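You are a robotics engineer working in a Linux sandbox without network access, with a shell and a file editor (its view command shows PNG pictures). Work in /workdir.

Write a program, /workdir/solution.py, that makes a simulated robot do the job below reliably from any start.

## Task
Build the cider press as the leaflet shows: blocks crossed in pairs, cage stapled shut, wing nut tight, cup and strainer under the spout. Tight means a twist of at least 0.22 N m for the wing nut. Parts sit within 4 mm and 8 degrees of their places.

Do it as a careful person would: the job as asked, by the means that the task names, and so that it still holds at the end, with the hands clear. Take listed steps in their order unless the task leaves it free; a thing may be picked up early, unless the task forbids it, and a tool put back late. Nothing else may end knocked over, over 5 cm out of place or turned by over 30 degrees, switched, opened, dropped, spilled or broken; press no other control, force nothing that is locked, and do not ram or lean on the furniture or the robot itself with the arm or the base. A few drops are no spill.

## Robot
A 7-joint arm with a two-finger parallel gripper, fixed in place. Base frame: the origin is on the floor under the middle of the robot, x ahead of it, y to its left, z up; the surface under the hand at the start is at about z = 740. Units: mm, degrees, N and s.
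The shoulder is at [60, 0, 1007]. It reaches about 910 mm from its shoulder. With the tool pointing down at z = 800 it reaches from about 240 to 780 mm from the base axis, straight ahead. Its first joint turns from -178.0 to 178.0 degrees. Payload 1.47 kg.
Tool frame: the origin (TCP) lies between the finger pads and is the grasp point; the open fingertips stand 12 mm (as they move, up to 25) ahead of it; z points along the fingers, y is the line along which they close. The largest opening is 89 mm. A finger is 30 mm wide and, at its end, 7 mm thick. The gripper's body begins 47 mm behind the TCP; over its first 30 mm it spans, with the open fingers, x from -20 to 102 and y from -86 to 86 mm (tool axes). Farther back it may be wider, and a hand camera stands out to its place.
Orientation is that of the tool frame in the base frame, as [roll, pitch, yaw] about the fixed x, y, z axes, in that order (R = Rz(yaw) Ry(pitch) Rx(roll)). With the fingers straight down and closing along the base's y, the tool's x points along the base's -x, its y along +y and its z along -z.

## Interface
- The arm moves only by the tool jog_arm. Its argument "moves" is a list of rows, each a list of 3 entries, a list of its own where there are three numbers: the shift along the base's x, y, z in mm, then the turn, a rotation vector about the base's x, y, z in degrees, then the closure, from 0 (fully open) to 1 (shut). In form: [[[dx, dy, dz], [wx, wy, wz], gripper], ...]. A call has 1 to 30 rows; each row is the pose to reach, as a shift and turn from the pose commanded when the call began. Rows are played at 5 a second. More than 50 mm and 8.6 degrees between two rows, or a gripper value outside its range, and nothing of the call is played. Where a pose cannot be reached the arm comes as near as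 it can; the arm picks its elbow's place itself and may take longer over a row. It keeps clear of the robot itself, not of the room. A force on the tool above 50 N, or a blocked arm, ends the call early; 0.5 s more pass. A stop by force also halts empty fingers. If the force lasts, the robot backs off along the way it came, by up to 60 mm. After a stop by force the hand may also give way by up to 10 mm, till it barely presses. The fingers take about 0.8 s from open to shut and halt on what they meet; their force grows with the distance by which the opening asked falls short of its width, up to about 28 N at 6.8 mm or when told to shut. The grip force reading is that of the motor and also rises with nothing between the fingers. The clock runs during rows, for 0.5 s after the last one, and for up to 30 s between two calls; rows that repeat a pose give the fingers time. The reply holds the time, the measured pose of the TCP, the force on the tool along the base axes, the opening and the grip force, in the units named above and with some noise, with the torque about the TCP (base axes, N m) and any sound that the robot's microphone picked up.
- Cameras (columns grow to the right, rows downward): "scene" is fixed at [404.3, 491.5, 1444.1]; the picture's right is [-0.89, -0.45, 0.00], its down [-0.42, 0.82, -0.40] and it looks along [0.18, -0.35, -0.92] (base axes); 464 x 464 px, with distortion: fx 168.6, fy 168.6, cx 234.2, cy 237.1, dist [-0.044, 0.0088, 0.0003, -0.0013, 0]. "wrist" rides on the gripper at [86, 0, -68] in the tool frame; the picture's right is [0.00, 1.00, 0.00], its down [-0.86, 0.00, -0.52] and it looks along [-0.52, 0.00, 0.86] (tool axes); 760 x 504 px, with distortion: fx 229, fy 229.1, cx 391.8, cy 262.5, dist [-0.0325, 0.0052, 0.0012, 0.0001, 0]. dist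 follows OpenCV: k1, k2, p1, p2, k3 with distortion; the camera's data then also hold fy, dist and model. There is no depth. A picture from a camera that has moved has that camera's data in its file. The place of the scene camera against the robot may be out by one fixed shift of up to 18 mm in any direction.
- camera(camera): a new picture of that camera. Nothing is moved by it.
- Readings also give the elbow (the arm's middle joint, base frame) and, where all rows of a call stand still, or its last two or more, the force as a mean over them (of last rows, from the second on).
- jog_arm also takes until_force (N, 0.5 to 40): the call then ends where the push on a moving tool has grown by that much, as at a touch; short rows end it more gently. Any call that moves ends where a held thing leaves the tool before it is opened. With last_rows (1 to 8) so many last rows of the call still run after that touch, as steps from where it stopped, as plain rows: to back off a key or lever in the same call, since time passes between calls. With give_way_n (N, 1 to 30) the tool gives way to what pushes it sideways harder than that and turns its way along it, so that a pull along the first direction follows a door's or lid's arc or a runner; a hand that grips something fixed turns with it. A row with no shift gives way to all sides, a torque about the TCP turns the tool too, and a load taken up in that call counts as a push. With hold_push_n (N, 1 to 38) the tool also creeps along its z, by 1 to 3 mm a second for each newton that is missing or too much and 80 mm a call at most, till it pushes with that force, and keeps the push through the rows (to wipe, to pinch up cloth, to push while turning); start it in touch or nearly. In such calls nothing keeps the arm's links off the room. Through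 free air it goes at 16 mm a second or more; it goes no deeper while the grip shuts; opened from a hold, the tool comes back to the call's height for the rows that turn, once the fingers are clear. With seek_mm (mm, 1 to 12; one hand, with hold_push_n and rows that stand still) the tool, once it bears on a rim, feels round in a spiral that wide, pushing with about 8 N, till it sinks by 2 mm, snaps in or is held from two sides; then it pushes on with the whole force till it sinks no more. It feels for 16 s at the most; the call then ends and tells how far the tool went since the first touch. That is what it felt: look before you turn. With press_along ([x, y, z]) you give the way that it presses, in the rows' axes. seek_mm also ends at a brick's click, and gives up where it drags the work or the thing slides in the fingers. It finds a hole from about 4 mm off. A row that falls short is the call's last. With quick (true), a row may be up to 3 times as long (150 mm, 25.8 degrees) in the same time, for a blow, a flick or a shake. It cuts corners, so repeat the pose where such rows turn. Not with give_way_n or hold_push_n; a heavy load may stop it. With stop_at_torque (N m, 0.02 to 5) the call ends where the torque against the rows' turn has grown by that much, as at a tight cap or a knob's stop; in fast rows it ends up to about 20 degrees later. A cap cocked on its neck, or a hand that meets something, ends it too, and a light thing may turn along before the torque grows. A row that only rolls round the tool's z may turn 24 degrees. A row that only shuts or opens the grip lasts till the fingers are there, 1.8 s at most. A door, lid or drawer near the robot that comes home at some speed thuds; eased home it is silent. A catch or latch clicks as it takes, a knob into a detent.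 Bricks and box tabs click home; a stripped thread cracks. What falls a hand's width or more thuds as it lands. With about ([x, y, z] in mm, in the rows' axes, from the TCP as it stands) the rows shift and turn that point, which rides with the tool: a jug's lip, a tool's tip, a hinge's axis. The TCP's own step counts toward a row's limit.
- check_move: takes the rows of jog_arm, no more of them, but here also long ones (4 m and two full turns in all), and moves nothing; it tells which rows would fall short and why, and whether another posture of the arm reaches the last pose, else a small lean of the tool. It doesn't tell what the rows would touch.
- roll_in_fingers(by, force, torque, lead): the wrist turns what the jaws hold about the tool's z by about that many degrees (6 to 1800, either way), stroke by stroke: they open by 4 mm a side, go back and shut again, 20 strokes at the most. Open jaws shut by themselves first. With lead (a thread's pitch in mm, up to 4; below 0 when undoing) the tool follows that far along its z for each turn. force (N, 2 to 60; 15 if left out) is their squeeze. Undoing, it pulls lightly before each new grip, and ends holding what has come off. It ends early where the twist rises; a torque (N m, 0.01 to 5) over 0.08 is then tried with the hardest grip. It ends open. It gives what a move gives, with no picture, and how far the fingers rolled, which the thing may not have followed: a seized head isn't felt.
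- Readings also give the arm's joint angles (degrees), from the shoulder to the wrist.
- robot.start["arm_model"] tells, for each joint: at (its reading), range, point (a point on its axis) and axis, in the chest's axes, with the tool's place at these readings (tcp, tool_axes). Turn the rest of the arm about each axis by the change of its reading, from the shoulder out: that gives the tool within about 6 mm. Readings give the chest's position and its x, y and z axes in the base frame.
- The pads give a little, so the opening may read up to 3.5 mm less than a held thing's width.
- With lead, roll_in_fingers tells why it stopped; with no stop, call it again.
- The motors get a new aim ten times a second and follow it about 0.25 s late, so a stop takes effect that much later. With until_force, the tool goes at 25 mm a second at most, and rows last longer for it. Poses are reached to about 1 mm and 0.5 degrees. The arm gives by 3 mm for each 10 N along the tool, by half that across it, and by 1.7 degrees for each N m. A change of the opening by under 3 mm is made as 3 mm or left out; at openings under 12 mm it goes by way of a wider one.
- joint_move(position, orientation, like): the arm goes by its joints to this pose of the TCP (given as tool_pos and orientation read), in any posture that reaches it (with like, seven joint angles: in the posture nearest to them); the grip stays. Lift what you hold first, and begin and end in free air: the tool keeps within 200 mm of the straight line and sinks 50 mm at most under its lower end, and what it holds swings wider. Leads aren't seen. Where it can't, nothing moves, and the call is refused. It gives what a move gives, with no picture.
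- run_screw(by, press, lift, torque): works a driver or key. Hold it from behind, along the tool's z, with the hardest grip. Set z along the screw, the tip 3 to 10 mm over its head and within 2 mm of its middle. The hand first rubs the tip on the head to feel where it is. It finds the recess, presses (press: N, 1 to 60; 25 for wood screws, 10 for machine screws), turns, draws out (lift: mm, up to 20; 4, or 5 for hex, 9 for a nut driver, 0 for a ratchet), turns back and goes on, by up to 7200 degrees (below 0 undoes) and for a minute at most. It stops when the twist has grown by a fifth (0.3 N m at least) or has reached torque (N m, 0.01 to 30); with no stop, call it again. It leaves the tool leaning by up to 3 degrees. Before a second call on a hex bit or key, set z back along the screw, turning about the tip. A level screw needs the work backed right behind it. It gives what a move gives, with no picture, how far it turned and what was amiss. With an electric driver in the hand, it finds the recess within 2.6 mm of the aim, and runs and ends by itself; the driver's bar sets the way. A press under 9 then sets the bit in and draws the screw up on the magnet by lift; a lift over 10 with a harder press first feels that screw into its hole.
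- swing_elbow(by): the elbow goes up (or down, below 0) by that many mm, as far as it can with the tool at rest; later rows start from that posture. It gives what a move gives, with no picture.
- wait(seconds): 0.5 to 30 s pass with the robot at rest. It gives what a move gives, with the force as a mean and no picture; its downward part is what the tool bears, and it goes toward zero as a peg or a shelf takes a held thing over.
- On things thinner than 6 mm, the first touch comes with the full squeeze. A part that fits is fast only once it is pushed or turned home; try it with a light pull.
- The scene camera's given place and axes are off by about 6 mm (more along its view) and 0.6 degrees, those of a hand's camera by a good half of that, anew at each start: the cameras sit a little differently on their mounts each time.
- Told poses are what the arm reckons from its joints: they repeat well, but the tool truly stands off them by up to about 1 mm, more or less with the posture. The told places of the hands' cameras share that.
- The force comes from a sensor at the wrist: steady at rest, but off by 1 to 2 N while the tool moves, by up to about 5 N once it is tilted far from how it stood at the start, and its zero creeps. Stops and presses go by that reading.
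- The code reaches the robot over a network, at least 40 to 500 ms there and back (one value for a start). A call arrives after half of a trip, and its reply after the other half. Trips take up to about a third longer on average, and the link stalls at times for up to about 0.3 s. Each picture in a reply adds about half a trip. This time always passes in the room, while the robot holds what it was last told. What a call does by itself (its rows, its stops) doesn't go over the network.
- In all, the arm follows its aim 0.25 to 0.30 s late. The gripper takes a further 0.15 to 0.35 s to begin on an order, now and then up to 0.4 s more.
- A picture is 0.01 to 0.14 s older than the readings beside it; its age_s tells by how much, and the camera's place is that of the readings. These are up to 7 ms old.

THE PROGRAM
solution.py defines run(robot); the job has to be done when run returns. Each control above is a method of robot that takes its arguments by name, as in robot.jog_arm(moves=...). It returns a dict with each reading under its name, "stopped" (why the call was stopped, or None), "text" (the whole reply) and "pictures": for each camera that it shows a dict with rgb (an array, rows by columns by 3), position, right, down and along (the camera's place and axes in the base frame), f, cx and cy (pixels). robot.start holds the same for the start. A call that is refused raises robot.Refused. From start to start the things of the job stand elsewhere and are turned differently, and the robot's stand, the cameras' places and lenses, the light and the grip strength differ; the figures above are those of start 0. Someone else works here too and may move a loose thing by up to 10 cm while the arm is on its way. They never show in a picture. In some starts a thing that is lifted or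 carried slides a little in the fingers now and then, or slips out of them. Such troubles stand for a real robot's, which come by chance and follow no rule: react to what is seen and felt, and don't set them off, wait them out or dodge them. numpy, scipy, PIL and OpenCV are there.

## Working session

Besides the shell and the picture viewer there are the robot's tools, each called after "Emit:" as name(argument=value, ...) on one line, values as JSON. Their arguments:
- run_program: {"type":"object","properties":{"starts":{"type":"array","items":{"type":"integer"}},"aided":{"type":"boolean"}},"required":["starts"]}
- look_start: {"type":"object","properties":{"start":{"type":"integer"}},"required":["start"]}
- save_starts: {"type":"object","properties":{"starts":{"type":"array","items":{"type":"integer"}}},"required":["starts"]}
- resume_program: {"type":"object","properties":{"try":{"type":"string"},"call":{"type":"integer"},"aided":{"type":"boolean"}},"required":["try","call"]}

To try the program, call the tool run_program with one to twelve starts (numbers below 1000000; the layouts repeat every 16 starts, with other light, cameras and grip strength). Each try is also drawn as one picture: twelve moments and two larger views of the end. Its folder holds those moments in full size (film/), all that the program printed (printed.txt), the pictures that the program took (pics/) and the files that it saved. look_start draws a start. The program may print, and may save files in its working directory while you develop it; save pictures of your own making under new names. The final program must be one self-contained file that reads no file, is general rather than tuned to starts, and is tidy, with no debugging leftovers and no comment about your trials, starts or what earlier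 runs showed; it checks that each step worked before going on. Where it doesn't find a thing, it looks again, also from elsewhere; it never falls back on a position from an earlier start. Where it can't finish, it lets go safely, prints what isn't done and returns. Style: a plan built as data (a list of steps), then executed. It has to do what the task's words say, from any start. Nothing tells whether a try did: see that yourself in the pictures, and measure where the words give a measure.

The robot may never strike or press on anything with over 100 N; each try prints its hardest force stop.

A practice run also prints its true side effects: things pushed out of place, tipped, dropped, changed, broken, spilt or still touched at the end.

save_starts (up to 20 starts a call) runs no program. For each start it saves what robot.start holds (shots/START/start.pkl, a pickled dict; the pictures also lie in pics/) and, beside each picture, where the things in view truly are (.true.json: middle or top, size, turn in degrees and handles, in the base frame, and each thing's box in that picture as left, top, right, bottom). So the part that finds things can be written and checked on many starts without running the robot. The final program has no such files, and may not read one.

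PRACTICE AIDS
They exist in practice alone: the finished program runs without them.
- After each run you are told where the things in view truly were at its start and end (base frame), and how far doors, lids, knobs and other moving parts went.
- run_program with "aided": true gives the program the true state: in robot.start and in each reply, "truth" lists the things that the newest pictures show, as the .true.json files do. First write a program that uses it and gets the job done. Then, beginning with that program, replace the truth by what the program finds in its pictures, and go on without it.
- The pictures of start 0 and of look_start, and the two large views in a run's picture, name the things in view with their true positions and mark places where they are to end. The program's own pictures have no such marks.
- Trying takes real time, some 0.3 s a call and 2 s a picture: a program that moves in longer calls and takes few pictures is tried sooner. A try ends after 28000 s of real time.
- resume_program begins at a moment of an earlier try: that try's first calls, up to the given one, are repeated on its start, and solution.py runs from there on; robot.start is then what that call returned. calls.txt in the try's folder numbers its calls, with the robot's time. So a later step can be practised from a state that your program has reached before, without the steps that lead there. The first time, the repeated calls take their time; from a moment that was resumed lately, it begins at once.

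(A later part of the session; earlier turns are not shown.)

```bash
cd /workdir; cat src/55_steps.py; cat src/60_build.py
```

```text
# ------------------------------------------------------------------ the plan

@dataclass(eq=False)
class Step:
    """One part and its place in the press's frame. Offsets of the approach are in the part's own axes."""
    name: str
    kind: Kind
    pose: np.ndarray
    period: float
    approach: tuple = ()
    action: str = "install"


def over_spindle(height):
    return ((0, 0, SPINDLE_TOP + 14 - height),)


PLAN = [
    Step("look round", PRESS, shift(), 360, action="prepare"),
    Step("drain disc", DISC, shift(z=FLOOR), 0, over_spindle(FLOOR)),
    *(Step(f"half-moon board {number}", MOON, turn(z=angle) @ shift(0.5, 0, FLOOR + 10), 360, ((4, 0, 35), (4, 0, 3)))
      for number, angle in ((1, 180), (2, 0))),
    *(Step(f"block {2 * layer + number}", BLOCK, turn(z=90 * layer) @ shift(0, y, FLOOR + 36 + 20 * layer), 180, ((0, 0, 28),))
      for layer in range(3) for number, y in ((1, 28), (2, -28))),
    *(Step(f"cage half {number}", CAGE, turn(z=angle) @ shift(z=FLOOR), 360, ((75, 0, 35), (5, 0, 35), (5, 0, 3), (0, 0, 3)))
      for number, angle in ((1, 180), (2, 0))),
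    *(Step(f"staple {number}", STAPLE, shift(0, y, FLOOR + LUG_TOP), 180, ((0, 0, LEG + 12),))
      for number, y in ((1, LUG_Y), (2, -LUG_Y))),
    Step("pressure plate", PLATE, shift(z=FLOOR + 96), 0, over_spindle(FLOOR + 96)),
    Step("washer", WASHER, shift(z=FLOOR + 114), 0, over_spindle(FLOOR + 114)),
    Step("wing nut", NUT, shift(z=NUT_START), 0, over_spindle(NUT_START)),
    Step("wing nut tight", NUT, shift(z=NUT_SEAT), 0, action="tighten"),
    Step("cup", CUP, shift(CUP_X, 0, BOARD), 360, ((32, 0, 40), (32, 0, 12), (2, 0, 12), (2, 0, 2))),
    Step("strainer", STRAINER, shift(CUP_X, 0, BOARD + 47), 0, ((32, 0, 30), (32, 0, 12), (0, 0, 12))),
]


# ------------------------------------------------------------- doing the job

SEEN = 0.4          # the least support at which a close view bears a thing out
TIGHT = 0.4         # N m
MOST_TRIES = 40     # transfers and setbacks in one step
NUDGES = ((0, 0), (0, 0), (-2, 0), (2, 0), (0, 1.6), (0, -1.6), (-4, 0), (4, 0))    # across and along the closing line
SWEEPS = ((0, 0.8), (-15, 0.8), (15, 0.68), (-7, 0.8), (7, 0.68), (-22, 0.8), (22, 0.68))   # turn aside, least merit


def error_of(thing, goal):
    """How far, and by what angle, a thing is off its goal; a round thing may be turned any way."""
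    by = thing.middle - apply(goal, thing.kind.shape.middle)
    spin = between(goal, thing.pose)[1]
    if thing.kind is NUT:       # it may meet the thread a little higher or lower
        by[2] /= 2
    return np.linalg.norm(by), np.linalg.norm(spin if thing.kind.period else spin[:2])


class Builder:
    def __init__(self, robot):
        self.arm, self.scene = Arm(robot), Scene()
        self.planner = Planner(self.arm.joints, self.scene, robot.start["pictures"]["scene"]["position"])
        self.first_view = self.arm.view_of(robot.start["pictures"]["wrist"])
        self.trail = []                     # the tool's way back to a safe height, from the top down
        self.sweeps = cycle(SWEEPS)
        self.press = self.just_seen = None
        self.load, self.slid = None, False  # the thing in the hand, and whether it has slid there
        self.anchor = self.grip = None      # how it has been held since it last slid, and what the last look made of that

    # getting about

    def over(self, heading, radius, lean):
        """A pose at a safe height, by its heading and distance from the shoulder, with the camera outward."""
        return (shift(*self.arm.joints.shoulder[:2]) @ turn(z=heading) @ shift(radius, 0, SAFE_HEIGHT + 35)
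                @ tool_down(0, lean))

    def heading_of(self, point):
        x, y = (point - self.arm.joints.shoulder)[:2]
        return np.degrees(np.arctan2(y, x)), np.hypot(x, y)

    def easy_pose(self, pose):
        return moved(self.over(self.heading_of(pose[:3, 3])[0], 400, 0), 70 * UP)

    def unwind(self):
        """Brings the arm back to an easy posture in short swings, each at a safe height. Tells whether it got there."""
        now, easy = self.arm.angles, self.arm.joints.solve([self.easy_pose(self.arm.pose)])[0][0]
        postures = np.linspace(now, easy, int(np.abs(easy - now).max() / 12) + 2)[1:]
        poses = self.arm.joints.forward(postures)[0]
        poses[:, 2, 3] = np.maximum(poses[:, 2, 3], SAFE_HEIGHT + 60)
        return [self.arm.swing(pose, posture) for pose, posture in zip(poses, postures)][-1]

    def travel(self, pose, posture=None):
        """Swings at a safe height to a pose up there, if need be by way of poses in easier reach."""
        self.withdraw()
        if self.arm.turned_over:
            self.unwind()
        if self.arm.swing(pose, posture):
            return
        for end in (self.arm.pose, pose):
            self.arm.swing(self.easy_pose(end))
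            if self.arm.swing(pose, posture):
                return
        heading, radius = self.heading_of(pose[:3, 3] - WRIST * pose[:3, 2])
        halt = moved(pose, apply(turn(z=heading), (400 - radius, 0, 20)))
        if not ((self.arm.swing(halt) or self.unwind() and self.arm.swing(halt)) and self.arm.line(pose)):
            raise Setback("the arm finds no way there")

    def descend(self, poses):
        """Goes down by these poses; the last 70 mm slowly, and no farther than to a touch."""
        self.trail = (self.trail or [self.arm.aim]) + poses
        path = [pose for leg in zip([self.arm.aim, *poses], poses) for pose in steps_to(*leg, 5, 1)]
        fast, slow = path[:-14][::-7][::-1], path[-14:] + path[-1:]
        if not (self.arm.follow(fast) and self.arm.follow(slow, until_force=10)):
            raise Setback("the arm was held up on its way down")

    def withdraw(self):
        """Goes back up to a safe height."""
        if self.trail:
            top, *lower = self.trail
            above = [pose for pose in lower[::-1] if pose[2, 3] > self.arm.pose[2, 3] + 1]
            if not self.arm.line(*above, top, settle=0):
                self.arm.line(moved(self.arm.pose, 30 * UP), top, step=15, settle=0)
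            self.trail = []

    # looking

    def look_from(self, poses):
        views = []
        for pose in poses:
            with suppress(Setback):
                self.travel(pose)
                views.append(self.arm.look())
        return views

    def round_press(self, angles):
        """Poses from which the camera faces the tray, by the tool's heading and lean."""
        tray, heading = apply(self.press.pose, FLOOR * UP), self.heading_of(self.press.pose[:3, 3])[0]
        return [shift(*tray) @ tool_down(heading + yaw, lean) @ shift(10, 0, -250) for yaw, lean in angles]

    def calibrate(self, views):
        """Finds, with the help of the things that these views show, where the camera truly sits on the hand."""
        things = [thing for thing in self.scene.things if thing.kind not in (WALL, LEAFLET)]
        for thing in things:
            thing.pose = level(thing.pose)
        if calibrate(things, views, self.scene.screens) < 0.5:
            raise Setback("the pictures don't agree")
        self.arm.mount = views[0].mount
        self.scene.lay_out(self.press.pose)

    def find_press(self):
        """Finds the press, and gives views of it from all round."""
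        self.scene.things.clear()
        views = [self.first_view]
        for heading in (0, 45, -45, 90, -90, None):
            self.scene.search(views[-1:], shift(400, 0, TABLE), (400, 650), [PRESS])
            if self.scene.things or heading is None:
                break
            views += self.look_from([self.over(heading, 400, -12)])
        if not self.scene.things:
            raise Setback("the press is nowhere to be seen")
        self.press = self.scene.things[0]
        self.press.pose[2, 3], self.press.built = TABLE, True
        views = self.look_from(self.round_press(((0, -22), (100, 20), (100, -22), (0, 15), (-100, -22), (-100, 20))))
        if len(views) < 3:
            raise Setback("the arm finds no way round the press")
        self.arm.centre_tool(views)
        self.calibrate(views)
        return views

    def survey(self):
        """Looks over the whole table for the things whose places aren't known, each time from elsewhere."""
        aside, least = next(self.sweeps)
        ahead = yaw_of(self.press.pose) + 90 + aside
        views = self.look_from([self.over(ahead + side, 500, -28) for side in (-60, -30, 0, 30, 60)]
                               + [self.over(ahead + side, 340, -8) for side in (55, 0, -55)])
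        self.scene.search_table(views, least)
        return views

    def prepare(self, step):
        near, wide = self.find_press(), self.survey()
        self.calibrate(near + wide)
        self.scene.search_table(wide)
        for _ in range(2):
            if any(len(self.scene.of(kind)) < kind.count for kind in KINDS):
                self.survey()
        for leaflet in self.scene.of(LEAFLET):
            leaflet.built = True
        return True

    def find_again(self, thing):
        """Makes sure where a thing and its neighbours are now; looks from elsewhere if it has gone."""
        views, self.just_seen = [], thing
        if thing.fallen:
            self.withdraw()
            self.arm.open(OPEN)
        for aside, nearer in ((0, 70), (18, 0), (-18, 140)):
            heading, radius = self.heading_of(thing.middle)
            pose = self.over(heading + aside, np.clip(radius - nearer, 340, 540), np.interp(radius, (200, 850), (-4, -26)))
            for view in self.look_from([pose]):
                views.append(view)
                self.scene.update(view, thing.middle)
                if thing.sure and self.scene.best_views(thing.kind, thing.pose, [view], thing):
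                    return
        self.scene.search(views, shift(*thing.middle[:2], TABLE), (300, 300), [thing.kind])
        if not thing.sure:
            self.survey()
        if not thing.sure:
            thing.fallen = True
            raise Setback(f"the {thing.kind.name} isn't to be found")

    def lose(self, thing):
        """Notes that a thing has left the hand, and may lie in any way somewhere under it."""
        self.load = self.grip = None
        thing.pose, thing.way_out = shift(*self.arm.pose[:2, 3], TABLE), ()
        thing.sure, thing.fallen, thing.falls = False, True, thing.falls + 1

    def refit(self, thing, view, leeway):
        """Fits a thing, which may have been shifted and turned, to a close view. Tells whether the view bears it out."""
        pose, support = locate(thing.kind.shape, thing.pose, view, leeway, self.scene.bodies(thing), thing.kind.period)
        if support > SEEN:
            thing.pose = pose
        return support > SEEN

    def refit_supports(self, place, view):
        """Brings up to date the things that fix a place."""
        for support in place.supports:
            leeway = (1, 1, 0.5, 0.05, 0.05, 0.2) if support is self.press else (3, 3, 0.7, 0.3, 0.3, 3)
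            pose, share = fit(support.kind.shape, support.pose, [view], leeway, self.scene.bodies(support))
            support.pose = pose if share > 0.45 else support.pose

    def refit_load(self):
        """Looks how the thing sits in the hand now; a slide counts if it shows from a little higher too. Gives the view."""
        thing, anchor = self.load, self.anchor
        for second_look in (False, True):
            if second_look:
                self.arm.line(moved(self.arm.aim, 12 * UP), step=5, until_force=8)
            view = self.arm.look()
            thing.pose, slid = locate_held(thing.kind.shape, view.tool @ inverse(anchor.pose), anchor.point, view,
                                           self.scene.bodies(thing))
            self.grip = replace(anchor, pose=inverse(thing.pose) @ view.tool)
            if not slid:
                return view
        self.anchor, self.slid = self.grip, True
        return view

    def refit_released(self, thing, goal, view, may_catch):
        """Fits a thing that has been let go: as it would settle at its goal or, if it may have caught, as it was held."""
        shape, period, others = thing.kind.shape, thing.kind.period, self.scene.bodies(thing)
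        by, spin = between(goal @ shift(*shape.middle), thing.pose @ shift(*shape.middle))
        settled = spun(moved(goal, by * (1, 1, 0)), spin[2], apply(goal, shape.middle) + by)
        pinned = may_catch and thing.kind is STAPLE     # if it is down at all, its holes keep it at its goal
        pose, support = locate(shape, goal if pinned else settled, view, (3, 3, 0.5, 0.3, 0.3, 4), others, period, 0.25)
        if apart(goal, pose)[0] > 2.5 if pinned else may_catch and support < 0.72:
            caught, merit = locate(shape, thing.pose, view, (3, 3, 3, 4, 4, 4), others, period, 0.25)
            higher = apply(caught, shape.middle)[2] > apply(goal, shape.middle)[2] + 1
            if higher and merit > support + (0 if pinned else 0.12):
                pose, support = caught, merit
        thing.pose = pose
        return support > SEEN and (thing.kind is not STAPLE or view.shows_brass(apply(pose, STAPLE_HEAD)))

    # carrying

    def grasp(self, thing, grip, way):
        """Goes in along a way, takes hold of a thing and brings it back out."""
        self.arm.rebase()
        inward = empty_handed(way)
        self.arm.line(*inward, step=5, until_force=8)
        if apart(self.arm.pose, way[-1])[0] > 3:
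            self.arm.line(inward[0], step=12, settle=0)
            raise Setback("the fingers met something")
        holding = self.arm.shut(grip.width)
        if thing.kind is BLOCK and thing.falls and abs(self.arm.gap + grip.width - sum(BLOCK_SIDES)) < 0.7:
            quarter = turn(x=90 if grip.width == BLOCK_SIDES[0] else -90)     # it lies on its other side
            thing.pose, holding = thing.pose @ shift(z=10) @ quarter @ shift(z=-10), False
        if not holding:
            self.arm.open(grip.opening if not thing.way_out else grip.release)
            self.arm.line(*inward[-2::-1], step=12, settle=0)
            raise Setback(f"the grip on the {thing.kind.name} failed")
        self.load, self.slid, self.anchor, self.grip = thing, False, grip, grip
        self.arm.line(*way[-2::-1], step=12, settle=0)

    def take(self, thing, transfer):
        grip, visit, place, expected = transfer.grip, transfer.take, transfer.place, thing.pose
        self.travel(visit.climb[-1], visit.posture)
        self.arm.open(grip.opening)
        thing.failed += (grip,)
        self.descend([visit.climb[0], visit.way[0]])
        thing.sure = self.refit(thing, self.arm.look(), (4, 4, 6 if thing.kind is WASHER else 1, 0.5, 0.5, 4))
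        distance, angle = error_of(thing, expected)
        if not thing.sure or distance > 7 or angle > 10:
            if thing.falls:
                thing.sure, thing.fallen = False, True
            elif thing.sure:        # it has been moved, through no fault of the grip
                thing.failed = thing.failed[:-1]
            raise Setback(f"the {thing.kind.name} isn't where it was seen")
        thing.haunts = (thing.pose, thing.way_out), (place.pose(transfer.put.angle), place.way_out())
        correction = between(visit.way[-1], thing.pose @ inverse(expected) @ visit.way[-1])
        self.grasp(thing, grip, [moved(pose, *correction) for pose in visit.way])
        thing.failed = ()

    def skim(self, route):
        """Follows a low route with the load. Tells whether it came to the end."""
        try:
            for first in range(0, len(route), 15):
                if not self.arm.follow(route[first:first + 15]) or self.arm.turned_over:
                    return False
                self.arm.raise_elbow()
            return True
        finally:
            self.trail = self.planner.way_up(self.arm.pose, self.arm.angles, self.load, self.grip)[::-1]

    def carry(self, transfer):
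        """Brings the load to the start of its way into a place: low over the table if that can be, else high."""
        visit = transfer.put
        route = self.planner.route(self.arm.aim, self.arm.angles, visit, self.load, self.grip)
        low = (bool(route) and self.skim(route)
               and self.planner.allows(visit.way, self.arm.angles, self.grip.width, self.scene.bodies(self.load)))
        if not low:
            self.travel(visit.climb[-1], visit.posture)
        self.trail = visit.climb[::-1]
        self.refit_load()
        near = self.way_in(transfer)[0]
        self.descend([near] if low else [moved(visit.climb[0], *between(visit.way[0], near)), near])

    def way_in(self, transfer):
        """The way to a transfer's place for the thing as it now sits in the hand."""
        thing, grip, place = self.load, self.grip, transfer.place
        way = place.way(transfer.put.angle, grip)
        if self.slid and ((thing.kind is STAPLE and place.supports) or not self.planner.allows(
                way, transfer.put.posture, grip.release, self.scene.bodies(thing))):
            raise Setback(f"the {thing.kind.name} has slid too far in the fingers")
        return way

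    def lower(self, transfer):
        """Lowers the load into its place. Where it meets something on the way, lifts it and looks again."""
        slack = transfer.place.slack
        for count, (across, along) in enumerate(NUDGES):
            if self.slid and count >= 4:
                break
            view = self.refit_load()
            self.refit_supports(transfer.place, view)
            closing = view.tool[:3, 1]
            way = [moved(pose, along * closing + across * np.cross(closing, UP)) for pose in self.way_in(transfer)]
            self.arm.rebase()
            self.arm.line(way[0], step=5)
            self.arm.line(*way[1:], step=5, until_force=8)
            short = between(way[-1], self.arm.pose)[0]
            if np.linalg.norm(short[:2]) < slack / 2 and short[2] < slack:
                return way
            self.arm.line(*(pose for pose in way[::-1] if pose[2, 3] > self.arm.pose[2, 3] - 1), step=10, settle=2)
        raise Setback(f"the {self.load.kind.name} doesn't go into its place")

    def let_go(self, transfer, way):
        """Opens the jaws, backs out and looks where the thing has come to rest, unless it was let fall on the table."""
        thing, grip, place = self.load, self.grip, transfer.place
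        thing.pose, thing.way_out = moved(self.arm.pose @ inverse(grip.pose), -place.drop * UP), place.way_out()
        self.just_seen, self.load, self.grip = thing, None, None
        self.arm.open(grip.release)
        self.arm.line(*empty_handed(way[:-1] + [self.arm.aim])[-2::-1], step=15, settle=2)
        if place.drop and not place.supports:
            thing.haunts = ((thing.pose, ()),)
            return self.lose(thing)
        view = self.arm.look()
        if not self.refit_released(thing, place.pose(transfer.put.angle), view, bool(place.supports)):
            self.lose(thing)
            raise Setback(f"the {thing.kind.name} isn't where it was put")
        self.refit_supports(place, view)

    def put(self, transfer, exact=False):
        """Puts the load in a transfer's place; if that has to be exact, sets it right while it is a little off."""
        thing, place = self.load, transfer.place
        self.carry(transfer)
        for most_distance, most_angle in ((2.2, 5), (2.8, 6), (3.4, 7)):
            self.let_go(transfer, self.lower(transfer))
            distance, angle = error_of(thing, place.pose(transfer.put.angle))
            if not exact or (distance < most_distance and angle < most_angle):
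                return self.withdraw()
            if distance > 12 or angle > 15:
                break
            self.grasp(thing, transfer.grip, way_to(thing.pose @ transfer.grip.pose, place.offsets()))
        raise Setback(f"the {thing.kind.name} is off its place")

    def put_aside(self):
        """Frees the hand of a load that couldn't be put in its place."""
        transfer = self.planner.set_down(self.load, self.grip)
        if not transfer:
            raise Setback(f"there is no room to set the {self.load.kind.name} down")
        self.put(transfer)

    def shove(self, thing, visit, push):
        """Pushes a thing a little way over the table with the shut fingers."""
        self.travel(visit.climb[-1], visit.posture)
        self.arm.open(0)
        self.descend([visit.climb[0], *visit.way])
        self.arm.line(moved(visit.way[-1], push), step=5, until_force=8)
        self.lose(thing)
        self.withdraw()

    def make_room(self, thing):
        """Pushes a thing that can't be gripped where it lies toward more room, or moves a part that hems it in."""
        shove = self.planner.shove(thing)
        if shove:
            return self.shove(thing, *shove)
        parts = [other for other in self.scene.things
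                 if other is not thing and other.kind.grips and other.sure and not other.built]
        gaps = {other: clearance(apply(other.pose, other.kind.shape.skin), [thing.body], 90) for other in parts}
        for other in sorted(parts, key=gaps.get):
            transfer = gaps[other] < 90 and self.planner.transfer(other, self.planner.free_places(other))
            if transfer:
                self.take(other, transfer)
                return self.put(transfer)
        thing.sure, thing.fallen = False, True      # perhaps it doesn't lie as it seemed to

    def retire(self):
        """Leaves the hand empty and clear of the work. A load that is left is lowered till it touches, and let go."""
        if self.load:
            top = self.arm.pose
            with suppress(Slip):
                self.arm.line(moved(top, (TABLE - top[2, 3]) * UP), step=5, until_force=6)
            self.arm.open(self.grip.release)
            self.arm.line(top)
        self.withdraw()

    # the steps

    def place_of(self, step):
        halves = [half for half in self.scene.of(CAGE) if half.built]

        def facing_its_mate():
            aside = (inverse(self.press.pose) @ halves[0].pose)[1, 3]
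            return self.press.pose @ shift(y=np.clip(aside, -1.5, 1.5)) @ step.pose

        def between_lugs():
            nominal = self.press.pose @ step.pose
            lugs = np.vstack([apply(half.pose, LUGS) for half in halves])
            a, b = lugs[np.argsort(np.linalg.norm(lugs - nominal[:3, 3], axis=1))[:2]]
            x, y, _ = (b - a) @ nominal[:3, :3]
            askew = np.degrees(np.arctan(y / x))
            return shift(*(a + b) / 2) @ turn(z=yaw_of(nominal) + askew - np.clip(askew, -LUG_PLAY, LUG_PLAY))

        if step.kind is CAGE and halves:
            return Place([self.press, *halves], facing_its_mate, step.period, step.approach)
        if step.kind is STAPLE:
            return Place(halves, between_lugs, step.period, step.approach, slack=12, lying=LYING)
        if step.kind is STRAINER:
            cup = self.scene.of(CUP)[0]
            return Place([cup], lambda: shift(*cup.pose[:3, 3] + 47 * UP) @ turn(z=yaw_of(self.press.pose)), 0, step.approach)
        return Place([self.press], lambda: self.press.pose @ step.pose, step.period, step.approach,
                     most_lean=15 if step.kind is NUT else 90)

    def places_for(self, thing, goal):
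        """Where a thing may go next: upright if it has toppled, a lying staple into its rest, or else to its goal."""
        if thing.stance.then:
            return self.planner.free_places(thing)
        if thing.kind is STAPLE and thing.pose[2, 2] > 0.7:
            rest = self.choose(REST)
            slots = [Place([rest], lambda x=x: level(rest.pose) @ shift(x, 0, REST_TOP) @ turn(z=90), 180,
                           ((0, 0, LEG - 2),), drop=14, lying=LYING, most_lean=58) for x in (24, -24)]
            return [slot for slot in slots if self.planner.leads_on(thing, slot, goal)] or [goal]
        return [goal]

    def choose(self, kind):
        """The loose thing of a kind to go for: one that has been set down near its place or has fallen, else the handiest."""
        if all(thing.built for thing in self.scene.of(kind)):
            self.survey()
        loose = [thing for thing in self.scene.of(kind) if not thing.built]
        if not loose:
            raise Setback(f"no {kind.name} is to be found")
        return min(loose, key=lambda thing: (not thing.way_out, thing.setbacks // 3, not thing.falls,
                                             abs(self.heading_of(thing.middle)[1] - 480)))

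    def install(self, step):
        """Makes one transfer toward a part's place. Tells whether the part is now there."""
        for thing in self.scene.things:
            if thing.fallen:
                self.find_again(thing)
        thing, goal = self.choose(step.kind), self.place_of(step)
        try:
            if step.kind is STAPLE and thing.pose[2, 2] > 0.7:
                self.find_again(self.choose(REST))
            if thing is not self.just_seen or not thing.sure:
                self.find_again(thing)
            self.just_seen = None
            transfer = len(thing.failed) < 4 and self.planner.transfer(thing, self.places_for(thing, goal))
            if not transfer:
                thing.failed = ()
                self.make_room(thing)
                raise Setback(f"there is no safe grip on the {thing.kind.name}")
            self.take(thing, transfer)
            self.put(transfer, exact=transfer.place is goal)
        except Setback:
            thing.setbacks += 1
            raise
        thing.built = transfer.place is goal
        return thing.built

    def hub_grip(self, nut, heading):
        """The upright tool's pose on the nut's hub, across its wings, from which a clockwise stroke can start."""
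        yaw = heading - 45 + (yaw_of(nut.pose) - heading + 45) % 180
        return shift(*self.press.pose[:2, 3], nut.pose[2, 3]) @ turn(z=yaw) @ NUT.grips[0].pose

    def tighten(self, step):
        """Turns the nut down by half turns, and then by small steps until the twist is enough."""
        nut, heading = self.scene.of(NUT)[0], self.heading_of(self.press.pose[:3, 3])[0]
        seat, idle = apply(self.press.pose, step.pose[:3, 3])[2], []
        start = self.hub_grip(nut, heading)
        self.travel(moved(start, (SAFE_HEIGHT + 25 - start[2, 3]) * UP))
        self.arm.open(76)
        self.descend([moved(start, 30 * UP)])
        for _ in range(20):
            if not self.refit(nut, self.arm.look(), (1, 1, 3, 2, 2, 4)):
                raise Setback("the wing nut isn't seen on the spindle")
            start, left = self.hub_grip(nut, heading), nut.pose[2, 3] - seat
            self.arm.rebase()
            self.arm.roll(wrap(yaw_of(start) - heading) - wrap(yaw_of(self.arm.aim) - heading), 22)
            self.arm.line(start, step=5, until_force=10)
            idle.append(self.arm.twist)
            if not self.arm.shut(NUT.grips[0].width):
                self.arm.open(76)
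                raise Setback("the grip on the wing nut failed")
            self.arm.least_gap = -np.inf
            stroke = wrap(yaw_of(start) - heading) + 95
            free = self.arm.roll(-stroke, 22 if left > 3 else 10, -PITCH * stroke / 360, stop_at_torque=0.15)
            tight = not free and self.wring(np.mean(idle))
            nut.pose = level(self.arm.pose @ inverse(NUT.grips[0].pose))
            self.arm.open(76)
            if tight:
                self.refit(nut, self.arm.look(), (1, 1, 3, 2, 2, 4))
                self.withdraw()
                print(f"the wing nut is tight, {nut.pose[2, 3] - seat:.1f} mm from the height that the leaflet gives it")
                return True
        raise Setback("the wing nut doesn't come tight")

    def wring(self, idle):
        """Turns on by small steps, through the hub's slip in the jaws, and tells whether the twist has come to be enough."""
        for _ in range(18):
            self.arm.roll(-3.5, 2)
            if self.arm.twist - idle > TIGHT:
                return True
        return False

    def do(self, step):
        """Carries a step out, and mends what goes wrong on the way. Tells whether it is done."""
        for _ in range(MOST_TRIES):
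            try:
                if self.load:
                    self.put_aside()
                elif getattr(self, step.action)(step):
                    return True
            except Setback as setback:
                print(f"{step.name}: {setback}")
                if isinstance(setback, Slip):
                    self.lose(self.load)
        return False


def run(robot):
    builder = Builder(robot)
    left = list(dropwhile(builder.do, PLAN))
    builder.retire()
    print("not done: " + ", ".join(step.name for step in left) if left else "the cider press is built")
```

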